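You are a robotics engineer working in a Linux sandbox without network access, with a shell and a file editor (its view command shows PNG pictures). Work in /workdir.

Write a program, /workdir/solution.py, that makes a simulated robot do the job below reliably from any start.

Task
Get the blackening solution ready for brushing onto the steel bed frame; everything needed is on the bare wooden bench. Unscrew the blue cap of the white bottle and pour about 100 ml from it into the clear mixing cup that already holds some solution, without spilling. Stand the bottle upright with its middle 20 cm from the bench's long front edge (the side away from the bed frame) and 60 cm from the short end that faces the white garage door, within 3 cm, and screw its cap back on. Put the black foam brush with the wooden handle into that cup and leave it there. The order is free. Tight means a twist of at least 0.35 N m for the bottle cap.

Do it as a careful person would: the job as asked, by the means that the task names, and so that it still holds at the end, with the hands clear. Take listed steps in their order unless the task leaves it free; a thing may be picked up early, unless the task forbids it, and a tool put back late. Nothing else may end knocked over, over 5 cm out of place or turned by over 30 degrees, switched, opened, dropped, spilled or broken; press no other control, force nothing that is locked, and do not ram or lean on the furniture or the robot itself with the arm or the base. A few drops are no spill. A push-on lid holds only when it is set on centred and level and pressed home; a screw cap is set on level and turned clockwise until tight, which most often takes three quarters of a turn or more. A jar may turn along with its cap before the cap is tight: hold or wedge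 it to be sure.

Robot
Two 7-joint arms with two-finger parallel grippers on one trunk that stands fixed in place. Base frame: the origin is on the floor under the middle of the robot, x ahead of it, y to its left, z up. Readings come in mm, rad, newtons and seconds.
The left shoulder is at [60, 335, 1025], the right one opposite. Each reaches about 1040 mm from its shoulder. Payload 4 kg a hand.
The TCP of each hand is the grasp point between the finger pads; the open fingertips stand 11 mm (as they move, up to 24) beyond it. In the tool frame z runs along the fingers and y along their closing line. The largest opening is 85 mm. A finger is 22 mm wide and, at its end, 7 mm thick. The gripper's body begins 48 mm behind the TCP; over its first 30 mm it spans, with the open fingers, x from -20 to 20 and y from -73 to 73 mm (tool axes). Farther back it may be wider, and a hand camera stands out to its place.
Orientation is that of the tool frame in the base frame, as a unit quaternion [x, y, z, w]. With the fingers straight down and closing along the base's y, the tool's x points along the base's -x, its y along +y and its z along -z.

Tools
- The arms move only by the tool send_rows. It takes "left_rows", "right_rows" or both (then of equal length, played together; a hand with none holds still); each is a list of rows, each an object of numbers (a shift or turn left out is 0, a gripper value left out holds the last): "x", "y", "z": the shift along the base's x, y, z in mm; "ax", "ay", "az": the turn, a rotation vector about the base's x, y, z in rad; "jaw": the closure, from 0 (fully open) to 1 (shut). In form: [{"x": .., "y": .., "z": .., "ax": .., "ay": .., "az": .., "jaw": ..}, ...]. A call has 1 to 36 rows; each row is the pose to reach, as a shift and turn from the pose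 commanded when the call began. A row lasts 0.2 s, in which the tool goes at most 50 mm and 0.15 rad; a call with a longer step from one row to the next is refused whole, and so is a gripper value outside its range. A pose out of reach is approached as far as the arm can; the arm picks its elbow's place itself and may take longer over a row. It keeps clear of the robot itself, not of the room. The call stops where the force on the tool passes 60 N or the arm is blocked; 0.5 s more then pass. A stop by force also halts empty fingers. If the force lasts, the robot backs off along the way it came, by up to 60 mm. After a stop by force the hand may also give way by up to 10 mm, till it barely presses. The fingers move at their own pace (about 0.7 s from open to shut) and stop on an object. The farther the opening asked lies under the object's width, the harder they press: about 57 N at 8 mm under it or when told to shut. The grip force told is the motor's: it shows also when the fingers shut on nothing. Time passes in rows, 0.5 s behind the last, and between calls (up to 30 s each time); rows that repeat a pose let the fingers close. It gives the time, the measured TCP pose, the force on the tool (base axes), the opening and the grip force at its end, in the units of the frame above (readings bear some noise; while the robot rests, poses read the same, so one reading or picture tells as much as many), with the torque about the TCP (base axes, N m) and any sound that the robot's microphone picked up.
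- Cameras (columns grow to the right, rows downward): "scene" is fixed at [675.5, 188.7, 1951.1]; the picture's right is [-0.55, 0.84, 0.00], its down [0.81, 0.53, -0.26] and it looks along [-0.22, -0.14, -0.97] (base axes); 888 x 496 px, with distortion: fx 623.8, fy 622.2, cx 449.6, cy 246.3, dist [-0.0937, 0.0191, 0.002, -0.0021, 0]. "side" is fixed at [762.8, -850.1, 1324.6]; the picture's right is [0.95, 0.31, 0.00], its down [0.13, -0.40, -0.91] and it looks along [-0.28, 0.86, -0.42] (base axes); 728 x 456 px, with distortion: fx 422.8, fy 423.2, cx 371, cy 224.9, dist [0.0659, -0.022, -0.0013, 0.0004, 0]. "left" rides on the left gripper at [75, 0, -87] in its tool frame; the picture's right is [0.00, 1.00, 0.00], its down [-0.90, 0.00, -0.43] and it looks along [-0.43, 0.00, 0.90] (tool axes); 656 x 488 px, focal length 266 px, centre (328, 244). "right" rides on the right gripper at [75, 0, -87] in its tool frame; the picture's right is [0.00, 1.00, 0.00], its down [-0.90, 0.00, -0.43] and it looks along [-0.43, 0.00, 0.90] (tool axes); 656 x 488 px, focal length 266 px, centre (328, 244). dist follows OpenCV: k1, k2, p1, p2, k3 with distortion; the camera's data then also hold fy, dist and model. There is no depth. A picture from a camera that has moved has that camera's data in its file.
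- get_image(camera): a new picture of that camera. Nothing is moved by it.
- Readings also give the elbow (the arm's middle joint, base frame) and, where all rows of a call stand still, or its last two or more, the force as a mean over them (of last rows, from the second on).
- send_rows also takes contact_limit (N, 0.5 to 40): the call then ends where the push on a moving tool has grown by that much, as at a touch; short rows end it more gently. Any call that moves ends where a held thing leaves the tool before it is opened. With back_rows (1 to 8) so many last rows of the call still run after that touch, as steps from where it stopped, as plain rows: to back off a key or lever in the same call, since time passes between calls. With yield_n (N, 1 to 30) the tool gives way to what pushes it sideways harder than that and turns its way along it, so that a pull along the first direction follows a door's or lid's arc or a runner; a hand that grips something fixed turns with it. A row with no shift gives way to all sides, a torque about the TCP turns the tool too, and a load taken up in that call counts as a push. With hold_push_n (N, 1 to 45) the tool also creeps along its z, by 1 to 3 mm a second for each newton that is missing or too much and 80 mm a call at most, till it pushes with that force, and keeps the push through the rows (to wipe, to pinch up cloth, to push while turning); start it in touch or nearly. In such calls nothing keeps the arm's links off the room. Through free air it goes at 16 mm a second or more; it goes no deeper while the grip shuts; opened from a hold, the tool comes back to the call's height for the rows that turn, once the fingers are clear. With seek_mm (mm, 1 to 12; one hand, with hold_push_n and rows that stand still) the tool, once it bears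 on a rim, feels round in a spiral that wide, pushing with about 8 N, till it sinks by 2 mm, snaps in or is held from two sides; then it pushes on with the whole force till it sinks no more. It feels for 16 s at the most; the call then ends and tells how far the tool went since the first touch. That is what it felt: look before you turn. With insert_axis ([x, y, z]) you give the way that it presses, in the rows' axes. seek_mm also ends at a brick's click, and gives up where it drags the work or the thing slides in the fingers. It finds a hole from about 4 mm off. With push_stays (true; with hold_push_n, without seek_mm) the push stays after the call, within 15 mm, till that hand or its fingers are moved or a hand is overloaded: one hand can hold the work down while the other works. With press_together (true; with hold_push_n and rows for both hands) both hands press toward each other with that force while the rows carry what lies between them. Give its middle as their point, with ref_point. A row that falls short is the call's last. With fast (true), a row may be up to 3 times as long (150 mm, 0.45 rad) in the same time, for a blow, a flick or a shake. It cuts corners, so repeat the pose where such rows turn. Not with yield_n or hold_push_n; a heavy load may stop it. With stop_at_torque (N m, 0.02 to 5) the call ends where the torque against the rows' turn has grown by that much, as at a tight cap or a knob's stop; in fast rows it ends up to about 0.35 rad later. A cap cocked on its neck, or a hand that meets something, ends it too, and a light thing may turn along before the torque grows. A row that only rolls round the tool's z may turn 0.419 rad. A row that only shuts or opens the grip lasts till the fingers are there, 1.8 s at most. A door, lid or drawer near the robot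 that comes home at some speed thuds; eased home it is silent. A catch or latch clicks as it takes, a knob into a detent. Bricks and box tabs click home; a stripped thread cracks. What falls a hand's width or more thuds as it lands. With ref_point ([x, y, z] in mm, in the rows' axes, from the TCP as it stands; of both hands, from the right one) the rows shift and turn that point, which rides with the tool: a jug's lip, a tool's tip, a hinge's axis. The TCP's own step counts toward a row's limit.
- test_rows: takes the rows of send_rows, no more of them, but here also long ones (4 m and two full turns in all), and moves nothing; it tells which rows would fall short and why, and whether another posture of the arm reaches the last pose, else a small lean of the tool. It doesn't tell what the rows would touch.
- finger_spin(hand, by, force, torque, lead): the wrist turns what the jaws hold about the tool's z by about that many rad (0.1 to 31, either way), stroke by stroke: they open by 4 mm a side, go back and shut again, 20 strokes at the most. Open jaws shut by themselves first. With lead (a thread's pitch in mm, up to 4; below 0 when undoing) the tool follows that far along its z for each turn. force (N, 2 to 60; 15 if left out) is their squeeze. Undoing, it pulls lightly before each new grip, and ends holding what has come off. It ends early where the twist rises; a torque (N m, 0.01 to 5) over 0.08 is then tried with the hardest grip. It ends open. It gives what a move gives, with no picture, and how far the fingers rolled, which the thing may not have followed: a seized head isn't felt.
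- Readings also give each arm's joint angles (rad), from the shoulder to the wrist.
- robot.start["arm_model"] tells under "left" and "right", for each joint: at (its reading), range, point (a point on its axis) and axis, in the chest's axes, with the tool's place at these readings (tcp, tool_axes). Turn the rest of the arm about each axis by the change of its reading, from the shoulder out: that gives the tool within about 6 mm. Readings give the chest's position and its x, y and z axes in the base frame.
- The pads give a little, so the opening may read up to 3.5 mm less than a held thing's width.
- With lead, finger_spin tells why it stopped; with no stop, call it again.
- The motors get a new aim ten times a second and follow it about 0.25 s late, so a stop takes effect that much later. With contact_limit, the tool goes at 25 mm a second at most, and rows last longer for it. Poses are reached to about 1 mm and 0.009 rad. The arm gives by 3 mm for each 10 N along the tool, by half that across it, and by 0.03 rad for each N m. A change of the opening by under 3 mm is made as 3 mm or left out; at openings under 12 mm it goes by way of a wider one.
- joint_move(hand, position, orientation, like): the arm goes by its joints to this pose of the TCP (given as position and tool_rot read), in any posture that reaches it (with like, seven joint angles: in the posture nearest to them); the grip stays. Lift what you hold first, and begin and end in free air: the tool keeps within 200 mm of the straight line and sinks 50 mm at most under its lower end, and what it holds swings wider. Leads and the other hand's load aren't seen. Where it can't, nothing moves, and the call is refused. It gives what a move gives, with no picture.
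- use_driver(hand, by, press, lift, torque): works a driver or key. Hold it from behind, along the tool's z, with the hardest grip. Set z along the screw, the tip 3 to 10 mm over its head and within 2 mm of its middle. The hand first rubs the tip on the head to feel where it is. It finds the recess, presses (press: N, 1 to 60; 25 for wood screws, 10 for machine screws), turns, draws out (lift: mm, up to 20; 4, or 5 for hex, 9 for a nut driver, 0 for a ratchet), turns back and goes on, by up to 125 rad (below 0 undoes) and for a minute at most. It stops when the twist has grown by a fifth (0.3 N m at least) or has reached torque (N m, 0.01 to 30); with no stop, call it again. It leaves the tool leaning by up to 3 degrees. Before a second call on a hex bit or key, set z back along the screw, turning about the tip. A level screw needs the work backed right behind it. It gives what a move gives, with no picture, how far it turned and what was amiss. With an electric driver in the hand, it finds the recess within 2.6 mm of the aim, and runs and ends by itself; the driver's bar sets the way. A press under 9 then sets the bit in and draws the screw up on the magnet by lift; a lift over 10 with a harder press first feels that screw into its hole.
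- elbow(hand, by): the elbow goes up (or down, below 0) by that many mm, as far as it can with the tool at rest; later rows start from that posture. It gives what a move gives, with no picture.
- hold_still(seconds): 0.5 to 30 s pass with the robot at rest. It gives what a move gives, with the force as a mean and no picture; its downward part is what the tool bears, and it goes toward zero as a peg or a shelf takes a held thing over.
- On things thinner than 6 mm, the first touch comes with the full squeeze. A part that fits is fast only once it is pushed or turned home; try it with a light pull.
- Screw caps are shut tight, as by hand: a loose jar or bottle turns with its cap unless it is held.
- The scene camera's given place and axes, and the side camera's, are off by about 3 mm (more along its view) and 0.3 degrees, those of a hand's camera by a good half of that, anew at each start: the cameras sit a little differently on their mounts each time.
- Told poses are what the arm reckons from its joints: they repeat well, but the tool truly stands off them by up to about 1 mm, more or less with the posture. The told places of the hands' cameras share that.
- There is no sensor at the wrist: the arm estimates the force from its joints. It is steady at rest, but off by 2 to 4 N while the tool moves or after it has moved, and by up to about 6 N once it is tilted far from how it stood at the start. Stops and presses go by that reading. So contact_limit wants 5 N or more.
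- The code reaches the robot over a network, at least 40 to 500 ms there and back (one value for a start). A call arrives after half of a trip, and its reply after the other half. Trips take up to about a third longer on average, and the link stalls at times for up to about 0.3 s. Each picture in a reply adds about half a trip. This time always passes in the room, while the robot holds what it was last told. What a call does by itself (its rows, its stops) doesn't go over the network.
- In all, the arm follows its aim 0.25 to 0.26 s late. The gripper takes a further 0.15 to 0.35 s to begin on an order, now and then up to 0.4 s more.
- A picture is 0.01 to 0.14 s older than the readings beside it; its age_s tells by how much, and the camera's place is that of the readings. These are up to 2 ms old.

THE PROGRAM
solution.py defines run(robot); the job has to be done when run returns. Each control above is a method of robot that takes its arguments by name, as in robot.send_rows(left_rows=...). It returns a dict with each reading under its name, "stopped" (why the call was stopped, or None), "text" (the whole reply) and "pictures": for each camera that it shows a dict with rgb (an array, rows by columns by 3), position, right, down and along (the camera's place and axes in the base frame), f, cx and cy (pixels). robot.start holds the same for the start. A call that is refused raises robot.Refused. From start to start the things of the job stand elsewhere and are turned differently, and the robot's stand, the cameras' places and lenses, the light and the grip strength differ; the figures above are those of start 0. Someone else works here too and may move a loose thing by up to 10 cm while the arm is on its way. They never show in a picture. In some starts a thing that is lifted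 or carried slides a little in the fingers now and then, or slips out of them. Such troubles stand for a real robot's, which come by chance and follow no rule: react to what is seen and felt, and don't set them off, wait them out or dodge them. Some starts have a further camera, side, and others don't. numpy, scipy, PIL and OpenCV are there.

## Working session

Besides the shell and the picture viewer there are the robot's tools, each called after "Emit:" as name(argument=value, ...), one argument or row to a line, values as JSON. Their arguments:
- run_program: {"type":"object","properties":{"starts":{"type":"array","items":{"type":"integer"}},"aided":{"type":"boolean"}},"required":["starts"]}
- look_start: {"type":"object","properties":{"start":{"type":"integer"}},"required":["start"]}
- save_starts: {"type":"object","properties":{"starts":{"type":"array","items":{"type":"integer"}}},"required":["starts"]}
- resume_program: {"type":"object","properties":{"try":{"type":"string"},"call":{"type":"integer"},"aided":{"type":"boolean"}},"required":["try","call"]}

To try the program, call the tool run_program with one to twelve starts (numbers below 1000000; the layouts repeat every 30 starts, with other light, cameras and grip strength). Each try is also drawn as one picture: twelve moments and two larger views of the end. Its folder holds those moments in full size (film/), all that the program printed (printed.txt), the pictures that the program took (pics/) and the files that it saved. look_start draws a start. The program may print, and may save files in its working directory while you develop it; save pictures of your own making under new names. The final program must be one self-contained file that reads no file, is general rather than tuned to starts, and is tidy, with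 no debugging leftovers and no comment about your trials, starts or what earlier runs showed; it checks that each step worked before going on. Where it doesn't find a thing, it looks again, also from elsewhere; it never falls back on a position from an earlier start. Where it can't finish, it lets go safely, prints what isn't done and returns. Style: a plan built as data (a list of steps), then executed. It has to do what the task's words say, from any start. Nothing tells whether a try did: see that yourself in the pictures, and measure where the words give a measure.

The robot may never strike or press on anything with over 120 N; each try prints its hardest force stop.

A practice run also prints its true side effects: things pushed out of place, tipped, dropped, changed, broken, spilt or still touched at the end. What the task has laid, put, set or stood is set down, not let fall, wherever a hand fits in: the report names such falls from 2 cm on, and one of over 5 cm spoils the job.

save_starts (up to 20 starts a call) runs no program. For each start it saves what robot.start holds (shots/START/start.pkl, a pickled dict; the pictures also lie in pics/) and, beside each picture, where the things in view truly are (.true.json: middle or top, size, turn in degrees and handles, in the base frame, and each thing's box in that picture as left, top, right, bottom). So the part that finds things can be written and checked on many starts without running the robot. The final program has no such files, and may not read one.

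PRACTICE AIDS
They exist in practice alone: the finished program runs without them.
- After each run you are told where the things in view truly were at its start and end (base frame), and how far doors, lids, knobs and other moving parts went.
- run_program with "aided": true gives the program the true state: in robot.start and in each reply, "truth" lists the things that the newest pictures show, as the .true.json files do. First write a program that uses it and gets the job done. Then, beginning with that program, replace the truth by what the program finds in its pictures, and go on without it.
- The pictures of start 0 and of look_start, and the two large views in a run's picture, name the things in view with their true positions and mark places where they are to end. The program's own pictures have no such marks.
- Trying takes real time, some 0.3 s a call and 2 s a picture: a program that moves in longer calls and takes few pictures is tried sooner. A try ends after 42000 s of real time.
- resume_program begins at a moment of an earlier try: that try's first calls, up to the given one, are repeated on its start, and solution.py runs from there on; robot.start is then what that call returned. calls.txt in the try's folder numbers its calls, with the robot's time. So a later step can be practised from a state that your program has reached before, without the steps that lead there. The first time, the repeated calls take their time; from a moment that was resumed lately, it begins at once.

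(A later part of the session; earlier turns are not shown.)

```bash
cd /workdir && sed -n 1,520p solution.py
```

```text
"""Gets the blackening solution ready: uncap the bottle, pour 100 ml, cap it, stand it in its place, put the brush in.

The left hand holds the bottle from the side. The right hand works the cap, and watches the level in the cup with its
camera while the left one pours. Whichever hand reaches better takes the brush. Lengths are in mm and angles in rad,
in the base frame.
"""
from collections import namedtuple

import cv2
import numpy as np
from scipy import ndimage
from scipy.spatial.transform import Rotation

# What is asked.
POUR_ML = 100.0
GOAL_FROM_FRONT, GOAL_FROM_END = 200.0, 600.0
CAP_TWIST = 0.55

# The things. Outlines are (height, radius).
BENCH_TOP = 800.0
BOTTLE = np.array([(0, 36), (114, 36), (138, 27.5), (151, 13.4), (168, 13.4)])
BOTTLE_RADIUS, NECK_TOP, NECK_RADIUS = 36.0, 168.0, 13.4
CAP_TOP, CAP_HEIGHT, CAP_RADIUS = 171.0, 16.0, 16.5
CUP = np.array([(0, 38.5), (60, 43.5), (118, 49.0)])
CUP_FLOOR, RIM_HEIGHT, RIM_RADIUS = 4.0, 123.0, 52.0
BRUSH_LENGTH, FOAM_LENGTH, FOAM_WIDTH, FOAM_HEIGHT, HANDLE_RADIUS = 175.0, 65.0, 50.0, 16.0, 5.5

UP = np.array([0.0, 0.0, 1.0])
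rad = np.radians


class Trouble(Exception):
    """A step did not work."""


class NoWay(Trouble):
    """The room, as far as it is known, leaves no way for a move."""


class Refusal(Trouble):
    """The robot has not taken a call."""


# ---------------------------------------------------------------- geometry

def norm(v):
    return np.linalg.norm(v, axis=-1)


def heading(yaw):
    yaw = np.asarray(yaw, float)
    return np.stack([np.cos(yaw), np.sin(yaw), np.zeros_like(yaw)], -1)


def wrap(angle):
    return (angle + np.pi) % (2 * np.pi) - np.pi


def turn(axis, angle):
    """Rotation matrices about unit axes; both arguments broadcast."""
    v = np.asarray(axis, float) * np.asarray(angle, float)[..., None]
    return Rotation.from_rotvec(v.reshape(-1, 3)).as_matrix().reshape(v.shape + (3,))


def turn_vector(R):
    return Rotation.from_matrix(R.reshape(-1, 3, 3)).as_rotvec().reshape(R.shape[:-1])


def apply(R, v):
    return (R @ np.asarray(v, float)[..., None])[..., 0]


def tool_axes(yaw, pitch, roll=0.0):
    """The tool pointing toward yaw, pitch below level; unrolled, its camera is on top."""
    return turn(UP, yaw) @ turn((0, 1, 0), np.pi / 2 + np.asarray(pitch)) @ turn(UP, np.pi + np.asarray(roll))


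def on_bench(xy, height=0.0):
    xy = np.asarray(xy, float)[..., :2]
    return np.concatenate([xy, np.zeros_like(xy[..., :1])], -1) + (BENCH_TOP + np.asarray(height))[..., None] * UP


def level(poses, height=FOAM_HEIGHT / 2):
    """The frames of the level brush at (x, y, direction of the foam); it lies on the bench unless it is higher."""
    return on_bench(poses, height), turn(UP, poses[..., 2])


def grid(*axes):
    """All combinations of the values, one flat array for each axis."""
    return [a.ravel() for a in np.meshgrid(*axes, indexing="ij")]


def place_balls(balls, p, R):
    """Balls (x, y, z, radius) of a body, with that body at the poses p, R."""
    centres = p[..., None, :] + balls[:, :3] @ np.swapaxes(R, -1, -2)
    return np.concatenate([centres, np.broadcast_to(balls[:, 3:], centres.shape[:-1] + (1,))], -1)


def rings(outline, foot, axes=np.eye(3)):
    """Points round a body with this outline."""
    circle = heading(rad(np.arange(0, 360, 22.5)))
    return foot + np.vstack([height * UP + radius * circle for height, radius in outline]) @ axes.T


def finger_reach(opening):
    """How far the fingertips stand beyond the TCP."""
    return np.sqrt(57.15 ** 2 - (opening / 2 - 5.2) ** 2) - 32.3


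def hand_balls(opening, fingers=True):
    """The hand and wrist as balls in the tool frame."""
    half, tip = opening / 2, finger_reach(opening)
    balls = [(0, 0, -70, 26), (0, 0, -104, 40), (0, 0, -140, 43), (80, 0, -101, 22), (-46, 0, -101, 24),
             (0, 0, -185, 48), (0, 0, -230, 48), (0, 0, -270, 50), (0, 0, -310, 58)]
    for s in (-1, 1):
        balls += [(64, 26 * s, -153, 24), (0, (half + 15) * s, tip - 56, 21), (0, (38 + 0.4 * half) * s, -76, 22)]
        if fingers:
            balls += [(0, (half + 4) * s, tip - 9, 12), (0, (half + 6) * s, tip - 29, 13)]
    return np.array(balls, float)


def hand_blocks(opening):
    """The parts of the hand that its own camera sees, as convex bodies in the tool frame."""
    half, tip = opening / 2, finger_reach(opening)
    blocks = [[(20, -45, -52), (20, 45, -52), (38, -45, -76), (38, 45, -76)]]
    for s in (-1, 1):
        blocks += [[(12, s * (half - 1), tip + 1), (12, s * (half + 8), tip + 1),
                    (12, s * (half - 1), tip - 38), (12, s * (half + 15), tip - 38)],
                   [(15, s * (half - 1), tip - 38), (15, s * (half + 30), tip - 44), (15, s * (half + 60), -76),
                    (20, s * (half - 2), tip - 50), (20, s * 8, -76)]]
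    return [np.vstack([block, np.multiply(block, (-1, 1, 1))]) for block in blocks]


class Arm:
    """One arm's kinematics, from the model that the robot tells."""

    def __init__(self, start, name):
        model = start["arm_model"][name]
        axes, chest = np.array(start["chest axes"]), np.array(start["chest position"])
        self.zero = np.array(model["at"])
        self.limit = np.array(model["range"])[:, 1]
        self.points = np.array(model["point"]) @ axes + chest
        self.axes = np.array(model["axis"]) @ axes
        self.axes /= norm(self.axes)[:, None]
        self.tcp = np.array(model["tcp"]) @ axes + chest
        self.tool = Rotation.from_matrix((np.array(model["tool_axes"]) @ axes).T).as_matrix()
        self.shoulder = np.append(self.points[0, :2], self.points[1, 2])
        links = np.diff([self.points[1], self.points[3], self.points[5], self.tcp], axis=0)
        self.lengths = norm(links)
        mast = [(-50, 0, z, 60) for z in range(850, 1700, 100)]
        mounts = [(self.shoulder[0], side * self.shoulder[1], z, 60) for side in (-1, 1) for z in (820, 900)]
        self.stand = np.array(mast + mounts)
        self.sense = np.ones(7)
        self.sense[::2] = np.sign(np.sum(self.axes[::2] * np.vstack([UP, links]), 1))

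    def forward(self, q):
        """TCP, tool axes and elbow at these joint angles."""
        R, shift = np.eye(3), np.zeros(3)
        for j in range(7):
            point = apply(R, self.points[j]) + shift
            if j == 3:
                elbow = point
            R = R @ turn(self.axes[j], q[..., j] - self.zero[j])
            shift = point - apply(R, self.points[j])
        return apply(R, self.tcp) + shift, R @ self.tool, elbow

    def solve(self, p, R):
        """Joint angles with the elbow up, the elbow, and the ease: how far (mm) the pose is from any limit."""
        upper, fore, tool = self.lengths
        span = p - tool * R[..., 2] - self.shoulder
        length = norm(span)
        q1 = np.arctan2(span[..., 1], span[..., 0])
        q4 = np.arccos(np.clip((length ** 2 - upper ** 2 - fore ** 2) / (2 * upper * fore), -1, 1))
        q2 = np.arctan2(norm(span[..., :2]), span[..., 2]) - np.arctan2(fore * np.sin(q4), upper + fore * np.cos(q4))
        M = np.swapaxes(turn(UP, q1) @ turn((0, 1, 0), q2 + q4), -1, -2) @ R @ turn(UP, np.pi)
        level = 1 - 2 * R[..., 2, 2] ** 2
        bend = np.where(M[..., 0, 2] < 0.9 * level * np.abs(M[..., 1, 2]), -1.0, 1.0)
        q5 = np.arctan2(bend * M[..., 1, 2], bend * M[..., 0, 2])
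        q6 = bend * np.arccos(np.clip(M[..., 2, 2], -1, 1))
        q7 = np.arctan2(bend * M[..., 2, 1], -bend * M[..., 2, 0])
        q = np.stack([q1, q2, np.zeros_like(q1), q4, q5, q6, q7], -1) * self.sense
        elbow = self.shoulder + upper * (np.sin(q2)[..., None] * heading(q1) + np.cos(q2)[..., None] * UP)
        ease = np.minimum(1.5 * (upper + fore - length), 150 * (self.limit - np.abs(q)).min(-1))
        return q, elbow, ease

    def balls(self, p, R, elbow, hand):
        """The hand's balls at these poses, with the forearm and the upper arm."""
        wrist = p - self.lengths[2] * R[..., 2]
        share = np.array([0.25, 0.5, 0.75, 1.0])[:, None]
        centres = np.concatenate([wrist[..., None, :] + share * (elbow - wrist)[..., None, :],
                                  elbow[..., None, :] + 0.8 * share * (self.shoulder - elbow)[..., None, :]], -2)
        links = np.concatenate([centres, np.full(centres.shape[:-1] + (1,), 60.0)], -1)
        return np.concatenate([place_balls(hand, p, R), links], -2)


class Bench:
    """The bench top: its front corner on the garage door's side, and the direction away from its front edge."""

    def __init__(self, corner, yaw):
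        self.corner, self.yaw = np.asarray(corner, float), yaw
        self.axes = np.array([heading(yaw)[:2], heading(yaw - np.pi / 2)[:2]])

    def point(self, from_front, from_end):
        return self.corner + np.stack([from_front, from_end], -1) @ self.axes

    def measure(self, xy):
        """Distances from the front edge and from the end."""
        return (np.asarray(xy)[..., :2] - self.corner) @ self.axes.T


class Room:
    """What the arms have to keep clear of: the bench, the clutter on it and the things of the job."""
    CELL, FIRST, SHAPE = 10.0, np.array([-100.0, -200.0, 0.0]), (75, 170, 50)

    def __init__(self, bench):
        self.bench = bench
        self.heights, self.distance = np.zeros(self.SHAPE[:2]), np.full(self.SHAPE, 1000.0)
        self.bottle = self.cup = self.brush = self.cap = None
        self.dipped = False

    def set_clutter(self, heights):
        """Low heights count as flat, since a flat thing hides as much wood as a low tent over it would."""
        self.heights = heights
        likely = np.interp(heights, (0, 20, 140, 200, 240), (0, 15, 25, 200, 240))
        free = np.arange(self.SHAPE[2]) * self.CELL >= likely[..., None]
        if not free.all():
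            self.distance = ndimage.distance_transform_edt(free) * self.CELL - self.CELL / 2

    def cells(self):
        """The bench points that the clutter's heights belong to."""
        index = np.indices(self.SHAPE[:2]) * self.CELL
        return self.bench.point(index[0] + self.FIRST[0], index[1] + self.FIRST[1])

    def posts(self, skip):
        """The things of the job as upright cylinders (x, y, radius, height)."""
        posts = []
        if self.bottle is not None and "bottle" not in skip:
            posts += [(*self.bottle, BOTTLE_RADIUS, 140), (*self.bottle, CAP_RADIUS, CAP_TOP)]
        if self.cup is not None and "cup" not in skip:
            posts += [(*self.cup, RIM_RADIUS + 2, RIM_HEIGHT + 2)]
            if self.dipped:
                posts += [(*self.cup, RIM_RADIUS + 25, BRUSH_LENGTH + 15)]
        if self.cap is not None and "cap" not in skip:
            posts += [(*self.cap, CAP_RADIUS, CAP_HEIGHT)]
        if self.brush is not None and "brush" not in skip:
            for along, radius in ((-78, 10), (-58, 10), (-38, 10), (-18, 10), (2, 10), (42, 31), (68, 31)):
                posts += [(*(self.brush[:2] + along * heading(self.brush[2])[:2]), radius, FOAM_HEIGHT)]
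        return posts

    def clearance(self, balls, skip=()):
        """The least gap between each set of balls and the room, leaving out what skip names."""
        flat, height = self.bench.measure(balls), balls[..., 2] - BENCH_TOP
        index = (np.concatenate([flat, height[..., None]], -1) - self.FIRST) / self.CELL
        gap = ndimage.map_coordinates(self.distance, np.moveaxis(index, -1, 0), order=1, mode="nearest")
        if "bench" not in skip:
            gap = np.minimum(gap, height)
        for x, y, radius, top in self.posts(skip):
            side, above = norm(balls[..., :2] - (x, y)) - radius, height - top
            outside = np.hypot(np.maximum(side, 0), np.maximum(above, 0))
            gap = np.minimum(gap, outside + np.minimum(np.maximum(side, above), 0))
        return (gap - balls[..., 3]).min(-1)


def gap_between(balls, others):
    """The least gap between each set of balls and one other set."""
    x, y, z, radius = np.ascontiguousarray(np.moveaxis(balls, -1, 0), np.float32)
    gap = np.full(x.shape, np.inf, np.float32)
    for ox, oy, oz, other_radius in np.asarray(others, np.float32):
        np.minimum(gap, np.sqrt((x - ox) ** 2 + (y - oy) ** 2 + (z - oz) ** 2) - other_radius, out=gap)
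    return (gap - radius).min(-1)


# ---------------------------------------------------------------- seeing

CLIPPED = 249


def ramp(value, low, high):
    return np.clip((value - low) / (high - low), 0, 1)


class View:
    """One picture with its camera, leaving out what the convex bodies in_front hide.

    Colours are scaled so that the bench's wood always looks the same.
    """
    WOOD = np.array([205.0, 176.0, 134.0])

    def __init__(self, picture, in_front=()):
        self.origin = np.array(picture["position"], float)
        self.axes = np.array([picture["right"], picture["down"], picture["along"]], float)
        self.focal = np.array([picture["f"], picture.get("fy", picture["f"])], float)
        self.centre = np.array([picture["cx"], picture["cy"]], float) - 0.5
        self.lens = np.array(picture.get("dist", np.zeros(5)), float)
        rgb = cv2.GaussianBlur(np.asarray(picture["rgb"], np.float32), (0, 0), 0.7)
        self.size = np.array(rgb.shape[1::-1])
        clipped = rgb.max(2) > CLIPPED
        rgb = rgb * self.balance(rgb)
        self.light = light = rgb.mean(2)
        self.warmth = warmth = (rgb[..., 0] - rgb[..., 2]) / (rgb.sum(2) + 30)
        self.wood = np.maximum(ramp(warmth, 0.085, 0.11) * ramp(warmth, 0.21, 0.18) * ramp(light, 100, 130), clipped)
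        self.white = ramp(warmth, 0.105, 0.08) * ramp(warmth, -0.02, 0.005) * ramp(light, 90, 135)
        self.blue = ramp(warmth, 0.005, -0.035)
        self.cool = ramp(warmth, 0.09, 0.05) * ramp(light, 200, 170)
        self.dark = ramp(light, 100, 75) * ramp(warmth, -0.05, -0.02)
        self.tone = np.log(light + 15)
        self.slopes = np.dstack([cv2.Sobel(channel, cv2.CV_32F, dx, 1 - dx, scale=1 / 8)
                                 for dx in (1, 0) for channel in (self.tone, 4 * cv2.GaussianBlur(warmth, (0, 0), 1))])
        self.open = np.zeros(light.shape, np.float32)
        self.open[1:-1, 1:-1] = 1
        for points in in_front:
            pixels = self.project(points)
            pixels = pixels[pixels[:, 0] > -999]
            if len(pixels) > 2:
                cv2.fillConvexPoly(self.open, cv2.convexHull(np.round(pixels).astype(np.int32)), 0)

    def balance(self, rgb):
        """Channel gains, from the warmest of the pixels that look at bench height in front of the robot."""
        v, u = np.mgrid[0:self.size[1]:4, 0:self.size[0]:4].reshape(2, -1)
        rays = np.c_[(np.c_[u, v] - self.centre) / self.focal, np.ones(len(u))] @ self.axes
        hits = self.origin + rays * (BENCH_TOP - self.origin[2]) / np.minimum(rays[:, 2:], -1e-3)
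        ahead = np.all((hits[:, :2] > (430, -800)) & (hits[:, :2] < (1300, 600)), 1)
        colours = rgb[v, u][ahead]
        if len(colours) < 100:
            return np.float32(1)
        colours = colours[colours[:, 0] >= 0.65 * np.percentile(colours[:, 0], 95)]
        if np.sum(colours.max(1) <= CLIPPED) >= 30:
            colours = colours[colours.max(1) <= CLIPPED]
        excess = colours[:, 0] - colours[:, 2]
        top = np.percentile(excess, 95)
        return (self.WOOD / np.maximum(np.median(colours[excess >= top - 0.25 * abs(top)], 0), 40)).astype(np.float32)

    def project(self, points):
        """Pixels of points; those behind the camera or far outside its view come out as -1000."""
        c = (np.asarray(points) - self.origin) @ self.axes.T
        x, y = np.moveaxis(c[..., :2] / np.maximum(c[..., 2:], 1e-3), -1, 0)
        r2 = np.minimum(x * x + y * y, 9.0)
        k1, k2, p1, p2, k3 = self.lens
        gain = 1 + r2 * (k1 + r2 * (k2 + r2 * k3))
        bent = np.stack([x * gain + 2 * p1 * x * y + p2 * (r2 + 2 * x * x),
                         y * gain + 2 * p2 * x * y + p1 * (r2 + 2 * y * y)], -1)
        return np.where((r2 < 3.5)[..., None], bent * self.focal + self.centre, -1000.0)

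    def inside(self, pixels):
        return self.at(self.open, pixels) > 0.99

    @staticmethod
    def at(image, pixels):
        """The image's values at the pixels, 0 outside it."""
        flat = np.asarray(pixels, np.float32).reshape(-1, 2)
        rows = np.concatenate([flat, np.zeros((1024 - len(flat) % 1024, 2), np.float32)]).reshape(-1, 1024, 2)
        values = cv2.remap(image, rows, None, cv2.INTER_LINEAR).reshape((-1,) + image.shape[2:])
        return values[:len(flat)].reshape(pixels.shape[:-1] + image.shape[2:])

    def sample(self, image, points):
        return self.at(image, self.project(points))

    def grain(self, point):
        """The size of a pixel at that point."""
        return norm(point - self.origin) / self.focal[0]

    def across(self, points, along):
        """Pixels of points on a curve, and the unit normals of its image."""
        pixels = self.project(points)
        tangent = self.project(points + 0.5 * along) - pixels
        return pixels, tangent[..., ::-1] * (1, -1) / (norm(tangent)[..., None] + 1e-9)

    def contrast(self, pixels, normal):
        """How fast the colour changes at the pixels, along the normals."""
        slopes = self.at(self.slopes, pixels)
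        return norm(slopes[..., :2] * normal[..., :1] + slopes[..., 2:] * normal[..., 1:])

    def edge(self, curve, faint=0.05):
        """How well (0 to 1) the picture shows an edge along a curve, by the part of it that lies in view."""
        points, along, real = curve
        pixels, normal = self.across(points, along)
        strength = self.contrast(pixels, normal)
        return self.mean(strength / (strength + faint), real & self.inside(pixels))

    def band(self, curve, half_width):
        """How well the picture shows edges on both sides of a curve."""
        points, along, real = curve
        pixels, normal = self.across(points, along)
        aside = normal * (half_width / self.grain(points))[..., None]
        strength = np.sqrt(self.contrast(pixels + aside, normal) * self.contrast(pixels - aside, normal))
        return self.mean(strength / (strength + 0.1), real & self.inside(pixels + aside) & self.inside(pixels - aside))

    def ridge(self, curve, half_width):
        """How well the picture shows a bright line along a curve."""
        points, along, real = curve
        pixels, normal = self.across(points, along)
        aside = normal * np.maximum(1.0 + half_width / self.grain(points), 2.0)[..., None]
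        rise = self.at(self.tone, pixels) - (self.at(self.tone, pixels + aside) + self.at(self.tone, pixels - aside)) / 2
        return self.mean(rise / (np.abs(rise) + 0.15), real & self.inside(pixels + aside) & self.inside(pixels - aside))

    def share(self, image, points):
        """The mean of an image over the points that lie in view."""
        pixels = self.project(points)
        return self.mean(self.at(image, pixels), self.inside(pixels), 0.9)

    @staticmethod
    def mean(values, valid, least=0.6):
        return (values * valid).sum(-1) / np.maximum(valid.sum(-1), least * valid.shape[-1])


class Round:
    """Round bodies (a foot point and an axis each) as a camera sees them; angle 0 faces the camera."""

    def __init__(self, view, foot, axis=UP):
        self.foot, self.axis = foot[..., None, :], np.broadcast_to(axis, foot.shape)[..., None, :]
        to_camera = view.origin - self.foot
        self.camera_height = np.sum(to_camera * self.axis, -1)
        flat = to_camera - self.camera_height[..., None] * self.axis
        self.camera_radius = norm(flat) + 1e-6
        self.front = flat / self.camera_radius[..., None]
        self.side = np.cross(self.axis, self.front)

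    def spoke(self, angle):
        return np.cos(angle)[..., None] * self.front + np.sin(angle)[..., None] * self.side

    def points(self, height, radius, angle):
        height, radius = np.asarray(height, float), np.asarray(radius, float)
        return self.foot + height[..., None] * self.axis + radius[..., None] * self.spoke(angle)

    def hoop(self, height, radius, first=-180, last=180, count=24):
        """A curve round the body between two angles in degrees."""
        angle = rad(first + (np.arange(count) + 0.5) * (last - first) / count)
        return self.points(height, radius, angle), self.spoke(angle + np.pi / 2), True

    def flanks(self, outline, heights):
        """The two curves along which the body stands out against what is behind it."""
        height, hand = grid(heights, (-1, 1))
        radius = np.interp(height, *outline.T)
        slope = (np.interp(height + 0.1, *outline.T) - radius) / 0.1
        cosine = (radius - slope * (height - self.camera_height)) / self.camera_radius
        angle = hand * np.arccos(np.clip(cosine, -1, 1))
        return self.points(height, radius, angle), self.axis + slope[:, None] * self.spoke(angle), np.abs(cosine) < 0.95


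def best_of(score, poses):
    values = np.concatenate([score(poses[i:i + 4000]) for i in range(0, len(poses), 4000)])
    return poses[np.argmax(values)], values.max()


def polish(score, pose, steps, rounds=4):
    """Climbs to the best score near a pose on ever finer grids."""
    pattern = np.stack(grid(*[np.linspace(-1, 1, 7)] * len(pose)), -1)
    for k in range(rounds):
        pose, value = best_of(score, pose + pattern * np.asarray(steps) * 0.45 ** k)
    return pose, value


def most_agreeing(values, width):
    """Which of the values lie in the fullest window of that width."""
    order = np.sort(values)
    first = order[np.argmax(np.searchsorted(order, order + width) - np.arange(len(order)))]
    return (values >= first) & (values <= first + width)


def find_bench(views):
    """The bench by its front edge and its left end, or None where the views don't show both."""
    step = 3.0
    cells = np.stack(np.meshgrid(np.arange(250, 1100, step), np.arange(-1000, 1100, step), indexing="ij"), -1)
    fronts, ends = [np.zeros((0, 2))], [np.zeros((0, 2))]
    for view in views:
        pixels = view.project(on_bench(cells))
        seen = view.inside(pixels)
        parts, count = ndimage.label(ndimage.binary_opening(view.at(view.wood, pixels) > 0.5, iterations=3))
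        if count == 0:
            continue
        top = parts == 1 + np.argmax(np.bincount(parts.ravel())[1:])
        j = np.flatnonzero(top.any(0))
        i = top.argmax(0)[j]
        fronts.append(cells[i, j][(i > 4) & seen[i - 4, j]] - (step / 2, 0))
        i = np.flatnonzero(top.any(1))
        j = top.shape[1] - 1 - top[:, ::-1].argmax(1)[i]
        ends.append(cells[i, j][seen[i, np.minimum(j + 6, top.shape[1] - 1)]] + (0, step / 2))
    fronts, ends = np.vstack(fronts), np.vstack(ends)
    if len(fronts) < 150 or len(ends) < 30:
        return None
    yaw = max(rad(np.arange(-25, 25, 0.25)), key=lambda a: most_agreeing(fronts @ heading(a)[:2], 12).sum())
    fronts = fronts[most_agreeing(fronts @ heading(yaw)[:2], 16)]
    yaw = -np.arctan(np.polyfit(fronts[:, 1], fronts[:, 0], 1)[0])
    back, left = heading(yaw)[:2], heading(yaw + np.pi / 2)[:2]
    front = np.mean(fronts @ back)
    ends = ends[(ends @ back < front + 300) & (ends @ left > np.percentile(fronts @ left, 99) - 30)] @ left
    if len(ends) < 25 or most_agreeing(ends, 16).sum() < 25:
        return None
    return Bench(front * back + ends[most_agreeing(ends, 16)].mean() * left, yaw)


def find_clutter(views, room):
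    """How high other things than those of the job may stand on each bench cell; the first view is from above."""
    cells = room.cells()
    bare = np.any([view.sample(view.wood, on_bench(cells)) >= 0.5 for view in views], 0)
    hull = cv2.convexHull(np.argwhere(ndimage.binary_opening(bare, iterations=2))[:, ::-1].astype(np.int32))
    covered = ndimage.binary_erosion(cv2.fillConvexPoly(np.zeros(bare.shape, np.uint8), hull, 1))
    covered &= np.all(room.bench.measure(cells) > 15, -1)
    eye = views[0].origin
    for x, y, radius, top in room.posts(()):
        for height in np.linspace(0, top, 6):
            behind = eye[:2] + ((x, y) - eye[:2]) * (eye[2] - BENCH_TOP) / (eye[2] - BENCH_TOP - height)
            covered &= norm(cells - behind) > 1.15 * radius + 12
    return carve(views, room, 240.0 * covered)


def carve(views, room, heights):
    """The heights, cut down to where one of the views sees bare wood through them."""
    cells, carved, covered = room.cells(), np.zeros(heights.shape), heights > 0
    for level in np.arange(0, heights.max(), 20.0):
        for view in views:
            covered[covered] = view.sample(view.wood, on_bench(cells[covered], level)) < 0.5
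        covered = ndimage.binary_opening(covered & (heights > level), np.ones((2, 2)))
        carved[covered] = level + 20
    return carved


CAP = np.array([(0, CAP_RADIUS), (CAP_HEIGHT, CAP_RADIUS)])
```

```bash
cd /workdir && sed -n 520,960p solution.py
```

```text
def cap_score(view, foot, axis=UP):
    """How well the blue cap fits, with the middle of its lower edge at each foot."""
    cap = Round(view, foot, axis)
    from_above = ramp(np.abs(cap.camera_height - CAP_HEIGHT / 2) / cap.camera_radius, 0.3, 0.8)[..., 0]
    angle = rad(np.arange(-150, 181, 30.0))
    blue = (from_above * view.share(view.blue, cap.points(CAP_HEIGHT, 11, angle))
            + (1 - from_above) * view.share(view.blue, cap.points(8, CAP_RADIUS, angle / 3.5)))
    edges = (2 * view.edge(cap.hoop(CAP_HEIGHT, CAP_RADIUS, 100, 260, 12)) * from_above
             + 2 * view.edge(cap.flanks(CAP, np.arange(2.0, 15, 3))) * (1 - from_above)
             + view.edge(cap.hoop(0, CAP_RADIUS, -75, 75, 12)))
    return (0.25 + 0.75 * blue) * edges / 3


def held_cap_score(view, foot, axis):
    """How well the cap fits, for the camera of the hand that holds it."""
    cap = Round(view, foot, axis)
    blue = view.share(view.blue, cap.points(CAP_HEIGHT, 13, rad(np.arange(0, 360, 30.0))))
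    top, skirt = cap.hoop(CAP_HEIGHT, CAP_RADIUS - 0.5, count=36), cap.hoop(0, CAP_RADIUS - 0.5, -55, 55, 12)
    return (0.5 + 0.5 * blue) * (2 * view.edge(top, 0.1) + view.edge(skirt, 0.1)) / 3


def worn_cap_score(view, foot):
    """How well the upright cap fits, for the camera of the hand that holds the bottle."""
    cap = Round(view, foot)
    blue = view.share(view.blue, cap.points(CAP_HEIGHT / 2, CAP_RADIUS, rad(np.arange(-50, 51, 10.0))))
    edges = (view.edge(cap.hoop(0, CAP_RADIUS, -65, 65, 20), 0.15) + view.edge(cap.flanks(CAP, np.arange(2, 15, 1.5)), 0.15)
             + 0.5 * view.edge(cap.hoop(CAP_HEIGHT, CAP_RADIUS - 0.5, 100, 260, 12), 0.15))
    return (0.25 + 0.75 * blue) * edges / 2.5


def body_score(view, foot):
    """How well the bottle's white body fits, with the middle of its bottom at each foot."""
    body = Round(view, foot)
    height, angle = grid((128, 136, 143), rad(np.arange(-60, 61, 30.0)))
    from_above = ramp((body.camera_height - 120) / body.camera_radius, 1.5, 3)[..., 0]
    angle = angle * (1 + from_above[..., None])
    white = view.share(view.white, body.points(height, np.interp(height, *BOTTLE.T), angle))
    edges = (view.edge(body.hoop(120, BOTTLE_RADIUS, 70, 290, 16)) * from_above
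             + view.edge(body.flanks(BOTTLE, np.linspace(10, 153, 18))) * (1 - from_above))
    return (0.2 + 0.8 * white ** 2) * edges


def held_score(view, foot, axis):
    """How well the bottle's shoulder and top fit, with or without the cap, for the camera of the hand that holds it."""
    body = Round(view, foot, axis)
    mouth = body.hoop(NECK_TOP, NECK_RADIUS - 0.6)
    neck = (0.5 * view.ridge(mouth, 0.6) + 0.35 * view.edge(mouth)
            + 0.4 * view.edge(body.flanks(BOTTLE, np.linspace(154, 166, 5))))
    top = np.maximum(neck, cap_score(view, foot + (CAP_TOP - CAP_HEIGHT) * axis, axis))
    return 0.55 * view.edge(body.flanks(BOTTLE, np.linspace(96, 153, 26))) + 0.45 * top


def wears_cap(view, foot, axis):
    """Whether the top of the bottle's neck is much darker than its shoulder."""
    body, angles = Round(view, foot, axis), rad(np.arange(-30, 31, 10.0))
    neck, shoulder = (view.sample(view.light, body.points(height, np.interp(height, *BOTTLE.T), angles)).mean()
                      for height in (NECK_TOP - 4, 140))
    return neck < 0.55 * shoulder


def mouth_score(view, xy):
    """How well the standing bottle's open mouth fits each place, seen from above."""
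    neck = Round(view, on_bench(xy))
    dark = view.share(view.dark, neck.points(NECK_TOP, 0.6 * NECK_RADIUS, rad(np.arange(0, 360, 30.0))))
    return (0.25 + 0.75 * dark) * view.edge(neck.hoop(NECK_TOP, NECK_RADIUS - 1.2))


def top_score(view, xy):
    """How well the cap on the standing bottle fits each place."""
    return cap_score(view, on_bench(xy, CAP_TOP - CAP_HEIGHT))


def loose_cap_score(view, xy):
    return cap_score(view, on_bench(xy))


def bottle_score(view, xy):
    return np.sqrt(body_score(view, on_bench(xy)) * top_score(view, xy))


def open_bottle_score(view, xy):
    from_above = view.origin[2] > BENCH_TOP + NECK_TOP + 80
    body = body_score(view, on_bench(xy))
    return np.sqrt(body * mouth_score(view, xy)) if from_above else body


def cup_score(view, xy):
    """How well the cup fits each place, by its rim and its far wall; the liquid may mirror a lamp."""
    cup = Round(view, on_bench(xy))
    height, angle = grid((70, 90, 110), rad(np.arange(140, 221, 20.0)))
    cool = view.share(view.cool, cup.points(height, 0.9 * np.interp(height, *CUP.T), angle))
    from_side = ramp(cup.camera_radius / cup.camera_height, 0.5, 1.2)[..., 0]
    rim = view.ridge(cup.hoop(RIM_HEIGHT, RIM_RADIUS, count=36), 3.0)
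    wall = view.edge(cup.flanks(CUP, np.arange(10.0, 115, 8))) + 0.5 * view.edge(cup.hoop(0, CUP[0, 1], -60, 60, 10))
    return (0.25 + 0.75 * cool) * (rim * (1 - 0.6 * from_side) + 0.5 * wall * from_side)


def rim_score(view, xy):
    """How well the cup fits each place, for a camera that looks into it from nearby."""
    cup = Round(view, on_bench(xy))
    height, angle = grid((60, 80, 100), rad(np.arange(140, 221, 20.0)))
    wall = 1 - view.share(view.wood, cup.points(height, np.interp(height, *CUP.T), angle))
    rim = cup.hoop(RIM_HEIGHT, RIM_RADIUS, count=36)
    return wall * (0.7 * view.band(rim, 2.0) + 0.35 * view.ridge(rim, 3.0)
                   + 0.2 * view.edge(cup.flanks(CUP, np.arange(10.0, 60, 5))))


def foam_score(view, xy):
    """How much a dark patch of the foam's size stands alone on the wood at each place."""
    ring = heading(rad(np.arange(0, 360, 30.0)))
    centre = on_bench(xy, FOAM_HEIGHT / 2)[..., None, :]
    return view.share(view.dark, centre + np.vstack([3 * ring[::3], 19 * ring])) * view.share(view.wood, centre + 56 * ring)


class Brush:
    """Brushes by their frames: the origin is the middle, x runs along the handle to the foam, y across the foam."""
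    TIP, ROOT, HALF, FACE = BRUSH_LENGTH / 2, BRUSH_LENGTH / 2 - FOAM_LENGTH, FOAM_WIDTH / 2, FOAM_HEIGHT / 2

    def __init__(self, middle, axes):
        self.middle, self.axes = middle[..., None, :], np.swapaxes(axes, -1, -2)

    def points(self, along, aside=(0,), above=0):
        return self.middle + np.stack(grid(along, aside, (above,)), -1) @ self.axes

    def lengthwise(self, *place):
        return self.points(*place), self.axes[..., :1, :], True

    def crosswise(self, *place):
        return self.points(*place), self.axes[..., 1:2, :], True


def brush_score(view, poses):
    """How well the whole lying brush fits each pose."""
    brush = Brush(*level(poses))
    tip, root, half = brush.TIP, brush.ROOT, brush.HALF
    foam = np.linspace(root + 6, tip - 6, 5)
    dark = view.share(view.dark, brush.points(foam, np.linspace(5 - half, half - 5, 5), 4))
    sides = view.edge(brush.lengthwise(foam, (-half, half), 2))
    ends = view.edge(brush.crosswise((root, tip), (5 - half, 13 - half, half - 13, half - 5)))
    stretch = np.linspace(6 - tip, root - 8, 12)
    flanked = np.maximum(*(view.share(view.dark, brush.points(stretch, (aside,))) for aside in (-14, 14)))
    axis = brush.lengthwise(stretch)
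    handle = view.ridge(axis, 1.3 * HANDLE_RADIUS) * view.share(view.wood, axis[0]) * (1 - 0.8 * flanked)
    return dark ** 2 * (0.25 * sides + 0.15 * ends + 0.8 * handle)


def handle_score(view, poses):
    """How well the handle with its free end fits each pose, for a camera close by."""
    brush = Brush(*level(poses))
    last, rest, beyond = (view.band(brush.lengthwise(np.linspace(*stretch, 8) - brush.TIP), HANDLE_RADIUS)
                          for stretch in ((2, 16), (22, 85), (-18, -4)))
    return np.sqrt(rest * np.maximum(last - 0.7 * beyond, 0))


def near_brush_score(view, poses):
    """How well the handle and the foam's root fit each pose, for a camera close by."""
    brush = Brush(*level(poses))
    root, aside = brush.ROOT, (-20, -12, 12, 20)
    dark = view.share(view.dark, brush.points((root + 3, root + 9), aside, 4))
    bare = 1 - view.share(view.dark, brush.points((root - 14, root - 20), aside))
    sides = view.edge(brush.lengthwise((root + 4, root + 10), (-brush.HALF, brush.HALF), 4))
    end = view.edge(brush.crosswise((root,), aside, -7))
    return dark * bare * (0.15 * sides + 0.3 * end + handle_score(view, poses))


def held_brush_score(view, middle, axes):
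    """How well the brush fits each frame, for the camera of the hand that holds the handle's end."""
    brush = Brush(middle, axes)
    flat, across = np.linspace(brush.ROOT + 3, brush.TIP - 14, 8), (-21, -16, -11, 11, 16, 21)
    handle = brush.lengthwise(brush.ROOT - np.linspace(4, 40, 8))
    pixels = view.project(brush.points(flat[::2], across, brush.FACE))
    darker = view.share(view.tone, handle[0])[..., None] - view.at(view.tone, pixels)
    curves = (brush.lengthwise(flat, (-brush.HALF,), brush.FACE), brush.lengthwise(flat, (brush.HALF,), brush.FACE),
              brush.crosswise((brush.TIP,), across), brush.crosswise((brush.ROOT,), across, -brush.FACE))
    outline = sum(view.edge(curve, 0.1) for curve in curves) + view.band(handle, HANDLE_RADIUS)
    return view.mean(ramp(darker, 0.15, 0.45), view.inside(pixels)) * outline / 5


def foam_in_cup(view, cup):
    """Whether a camera that looks down into the cup sees black foam there, and not just the blue liquid."""
    spots = on_bench(cup + np.stack(grid(*[np.arange(-24, 25, 3.0)] * 2), -1), FOAM_LENGTH)
    return view.share(view.dark * ramp(view.light, 80, 60), spots) > 0.13


def places(room, near, radius, step):
    """A grid of bench points round a place, or over the front part of the bench where there is none."""
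    if near is None:
        return room.bench.point(*grid(np.arange(0, 420, step), np.arange(0, 1400, step)))
    offsets = np.arange(-radius, radius + step, step)
    return np.stack(grid(offsets, offsets), -1) + near[:2]


def find_round(score, view, room, near=None, radius=0):
    """The best place for a round thing, and its score."""
    middle = room.bench.point(150, 600) if near is None else near
    step = np.clip(2.2 * view.grain(on_bench(middle, 100)), 1.0, 4.0)
    xy, _ = best_of(lambda p: score(view, p), places(room, near, radius, step))
    return polish(lambda p: score(view, p), xy, (2 * step, 2 * step))


def find_brush(view, room, near=None, radius=0):
    """The best pose for the brush, and its score."""
    spots = places(room, near, radius + BRUSH_LENGTH / 2, 5.0)
    values = foam_score(view, spots)
    step = np.clip(2.0 * view.grain(on_bench(spots[np.argmax(values)])), 1.5, 3.0)
    dx, dy, yaw = grid(np.arange(-9, 9.1, step), np.arange(-9, 9.1, step), rad(np.arange(0, 360, 3.0)))
    offsets = np.c_[np.c_[dx, dy] - (BRUSH_LENGTH - FOAM_LENGTH) / 2 * heading(yaw)[:, :2], yaw]
    found = [] if near is None else [polish(lambda p: brush_score(view, p), near, (14, 14, 0.15), 5)]
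    for _ in range(12):
        spot = spots[np.argmax(values)]
        pose, _ = best_of(lambda p: brush_score(view, p), np.append(spot, 0) + offsets)
        found.append(polish(lambda p: brush_score(view, p), pose, (4, 4, 0.06)))
        values[norm(spots - spot) < 35] = 0
        if values.max() < 0.2:
            break
    return max(found, key=lambda f: f[1])


def find_near(score, pose, *offsets):
    """The best pose on a grid of offsets from a pose, polished, and its score."""
    pose, _ = best_of(score, pose + np.stack(grid(*offsets), -1))
    return polish(score, pose, [1.2 * (axis[1] - axis[0]) for axis in offsets], 3)


def find_within(score, low, high, steps):
    """The best pose between two bounds, by ever closer samples round the best ones so far, and its score."""
    random = np.random.default_rng(0)
    poses = random.uniform(low, high, (8000, len(low)))
    values = score(poses)
    for k in range(6):
        best = np.argsort(values)[-(200 >> k):]
        near = random.choice(poses[best], 2000) + random.normal(0, np.multiply(steps, 0.7 ** k), (2000, len(low)))
        poses, values = np.vstack([poses[best], near]), np.append(values[best], score(near))
    return poses[np.argmax(values)], values.max()


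def find_level(view, cup):
    """The height at which the liquid meets the cup's far wall, seen over the rim, and how clear (0 to 1) that is."""
    heights, angles = np.arange(8, 95, 0.25), rad(np.arange(100, 261, 2.5))
    wall = Round(view, on_bench(cup))
    points = wall.points(heights[:, None], np.interp(heights, *CUP.T)[:, None] - 1, angles)
    pixels, normal = view.across(points, wall.spoke(angles + np.pi / 2))
    share = (BENCH_TOP + RIM_HEIGHT - points[..., 2:]) / (view.origin[2] - points[..., 2:])
    seen = view.inside(pixels) & (norm((points + share * (view.origin - points))[..., :2] - cup) < RIM_RADIUS - 7)
    strength = view.contrast(pixels, normal)
    profile = view.mean(strength / (strength + 0.15), seen, 0.2)
    k = np.argmax(profile)
    near = slice(max(k - 16, 0), k + 17)
    weights = np.maximum(profile[near] - 0.7 * profile[k], 1e-9)
    return np.sum(heights[near] * weights) / weights.sum(), profile[k] - np.median(profile)


def cup_volume(level):
    """The millilitres in the cup at that level."""
    heights = np.linspace(0, level, 50)
    return np.pi * np.mean(np.interp(heights, *CUP.T) ** 2) * level / 1000


def retained(tilt):
    """The millilitres that the bottle can hold at that tilt."""
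    heights = np.arange(1.5, NECK_TOP, 1.0)
    radii = np.interp(heights, *BOTTLE.T) - 1
    chord = np.clip(((NECK_TOP - heights) / np.tan(tilt) - (NECK_RADIUS - 1)) / radii, -1, 1)
    return np.sum(radii ** 2 * (np.pi - np.arccos(chord) + chord * np.sqrt(1 - chord ** 2))) / 1000


def tilt_for(millilitres):
    """The tilt at which the bottle holds just so much."""
    tilts = rad(np.arange(112, 39, -1.0))
    return np.interp(millilitres, [retained(tilt) for tilt in tilts], tilts)


# ---------------------------------------------------------------- moving

FULL_OPENING = 85.0
NO_BALLS = np.zeros((0, 4))


def strain(margin, least, ample):
    """The cost of a margin: 0 where it is ample, 1 at the least that will do, endless below that."""
    return np.where(margin < least, np.inf, (np.maximum(ample - margin, 0) / (ample - least)) ** 2)


def listed(values):
    return [float(v) for v in values]


class Link:
    """The robot with its newest readings."""

    def __init__(self, robot):
        self.robot, self.readings = robot, robot.start

    def call(self, control, **arguments):
        try:
            reply = getattr(self.robot, control)(**arguments)
        except self.robot.Refused as refusal:
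            raise Refusal(f"{control} was refused: {refusal}")
        if "left_position" in reply:
            self.readings = reply
        return reply

    def picture(self, camera):
        return self.call("get_image", camera=camera)["pictures"][camera]


class Hand:
    """One hand with its arm. Its load is what it holds, as balls in the tool frame."""

    def __init__(self, link, name):
        self.link, self.name, self.arm = link, name, Arm(link.robot.start, name)
        self.room, self.other, self.load = None, None, NO_BALLS

    def read(self, key):
        return np.array(self.link.readings[f"{self.name}_{key}"], float)

    @property
    def p(self):
        return self.read("position")

    @property
    def R(self):
        return Rotation.from_quat(self.read("tool_rot")).as_matrix()

    @property
    def width(self):
        return float(self.read("grip_width"))

    @property
    def body(self):
        return np.vstack([hand_balls(self.width), self.load])

    @property
    def balls(self):
        return self.arm.balls(self.p, self.R, self.read("elbow"), self.body)

    def view(self, *in_front):
        picture = self.link.picture(self.name)
        return View(picture, [self.p + block @ self.R.T for block in hand_blocks(self.width)] + list(in_front))

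    def gap(self, p, R, elbow, body, skip, others):
        balls = self.arm.balls(p, R, elbow, body)
        return np.minimum(self.room.clearance(balls, skip), gap_between(balls, others))

    def reach(self, p, R):
        """What it costs that each path, a row of poses, comes near the arm's limits; and the elbow along it."""
        q, elbow, ease = self.arm.solve(p, R)
        jumps = np.abs(np.diff(q, axis=-2)).max((-1, -2), initial=0) > 1.3
        return np.where(jumps, np.inf, strain(ease.min(-1), 8, 60)), elbow

    def cost(self, p, R, body, skip=(), others=NO_BALLS, least=6.0, ample=45.0):
        """The cost of each path: how near it comes to the arm's limits and to what is in the way."""
        R = np.broadcast_to(R, p.shape + (3,))
        cost, elbow = self.reach(p, R)
        for batch in np.array_split(np.flatnonzero(np.isfinite(cost)), 1 + p.size // 15000):
            cost[batch] += strain(self.gap(p[batch], R[batch], elbow[batch], body, skip, others).min(-1), least, ample)
        return cost

    def send(self, rows, **options):
        return self.link.call("send_rows", **{f"{self.name}_rows": rows}, **options)

    def rows(self, p, R):
        moves = np.c_[p - self.p, turn_vector(R @ self.R.T)]
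        return [dict(zip(("x", "y", "z", "ax", "ay", "az"), listed(move))) for move in moves]

    def follow(self, p, R, step=35.0, swing=0.12, **options):
        """Goes through the poses, at most step and swing a row. Tells whether it was stopped on the way."""
        p = np.vstack([self.p, p])
        R = np.concatenate([[self.R], np.broadcast_to(R, (len(p) - 1, 3, 3))])
        shifts, turns = np.diff(p, axis=0), turn_vector(R[1:] @ np.swapaxes(R[:-1], 1, 2))
        marks = np.append(0, np.cumsum(np.maximum(norm(shifts) / step, norm(turns) / swing) + 1e-6))
        count = int(np.ceil(marks[-1]))
        index = np.interp(np.append(np.arange(count) + 0.5, count) / count * marks[-1], marks, np.arange(len(p)))
        k = np.minimum(index.astype(int), len(shifts) - 1)
        p, R = p[k] + (index - k)[:, None] * shifts[k], turn(turns[k], index - k) @ R[k]
        for part in np.array_split(np.arange(len(p)), 1 + len(p) // 22):
            stopped = self.send(self.rows(p[part], R[part]), **options)["stopped"]
            if stopped:
                return stopped
        return None

    def go(self, p, R=None, **pace):
        """Goes through the poses and makes sure that it has arrived."""
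        p = np.reshape(p, (-1, 3))
        R = np.broadcast_to(self.R if R is None else R, p.shape + (3,))
        stopped = self.follow(p, R, **pace)
        if stopped or norm(self.p - p[-1]) > 8 or norm(turn_vector(R[-1] @ self.R.T)) > 0.06:
            raise Trouble(f"the {self.name} hand did not get there ({stopped or 'out of reach'})")

    def touch(self, p, force=7.0, step=2.0):
        """Creeps straight toward p. Tells whether it has met something."""
        return bool(self.follow([p], self.R, step=step, contact_limit=force))

    def grip(self, opening):
        """Asks for that opening and waits for the fingers."""
        self.send([{"jaw": float(np.clip(1 - opening / FULL_OPENING, 0, 1))}] * 3)

    def roll(self, angle):
        """Turns about the tool's z."""
        count = int(np.ceil(abs(angle) / 0.35))
        turns = np.outer(np.arange(1, count + 1) / count * angle, self.R[:, 2])
        if self.send([dict(zip(("ax", "ay", "az"), listed(v))) for v in turns])["stopped"]:
            raise Trouble(f"the {self.name} hand could not roll")

    def plan_travel(self, p, R):
        """The cheapest way to the pose: straight up, by the joints through some postures, straight down.

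        A load is kept low and over the bench's bare front part.
        """
        q, body = self.read("joint angles"), self.body
        others = np.vstack([self.other.balls, self.arm.stand])
        heights = np.array([0.0, 50, 110, 180, 260])

        def column(p, R):
            path = p + heights[:, None, None] * np.linspace(0, 1, 6)[:, None] * UP
            R = np.broadcast_to(R, path.shape + (3,))
            angles, elbow, ease = self.arm.solve(path, R)
            gap = self.gap(path, R, elbow, body, (), others)
            fine = (ease.min(1) >= min(ease[0, 0], 8) - 1) & (gap.min(1) >= min(gap[0, 0], 15) - 4)
            fine &= np.abs(np.diff(angles, axis=1)).max((1, 2)) < 0.6
            return angles[:, -1], np.flatnonzero(fine)

        def best_way(i, j, postures):
            legs = np.diff(postures, axis=1)
            paths = postures[:, :-1, None] + np.linspace(0, 1, 24)[:, None] * legs[:, :, None]
            tcp, axes, elbow = self.arm.forward(paths)
            gap = self.gap(tcp, axes, elbow, body, (), others).min((1, 2))
            cost = (2 * strain(gap, 15, 65) + (heights[i] + heights[j]) / 800 + np.abs(legs).max(-1).sum(-1) / 12
                    + norm(np.diff(tcp, axis=2)).sum((1, 2)) / 2500)
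            if len(self.load):
                astray = ramp(np.abs(self.room.bench.measure(tcp)[..., 0] - 170), 80, 200)
                cost += 1.5 * astray.mean((1, 2)) + (tcp[..., 2].max((1, 2)) - max(p[2], self.p[2])) / 250
            k = np.argmin(cost)
            return cost[k], heights[i[k]], heights[j[k]], postures[k, 1:]

        tops, rises = column(self.p, self.R)
        overs, lifts = column(p, R)
        tops += q - tops[0]
        i, j = grid(rises, lifts)
        best = best_way(i, j, np.stack([tops[i], overs[j]], 1))
```

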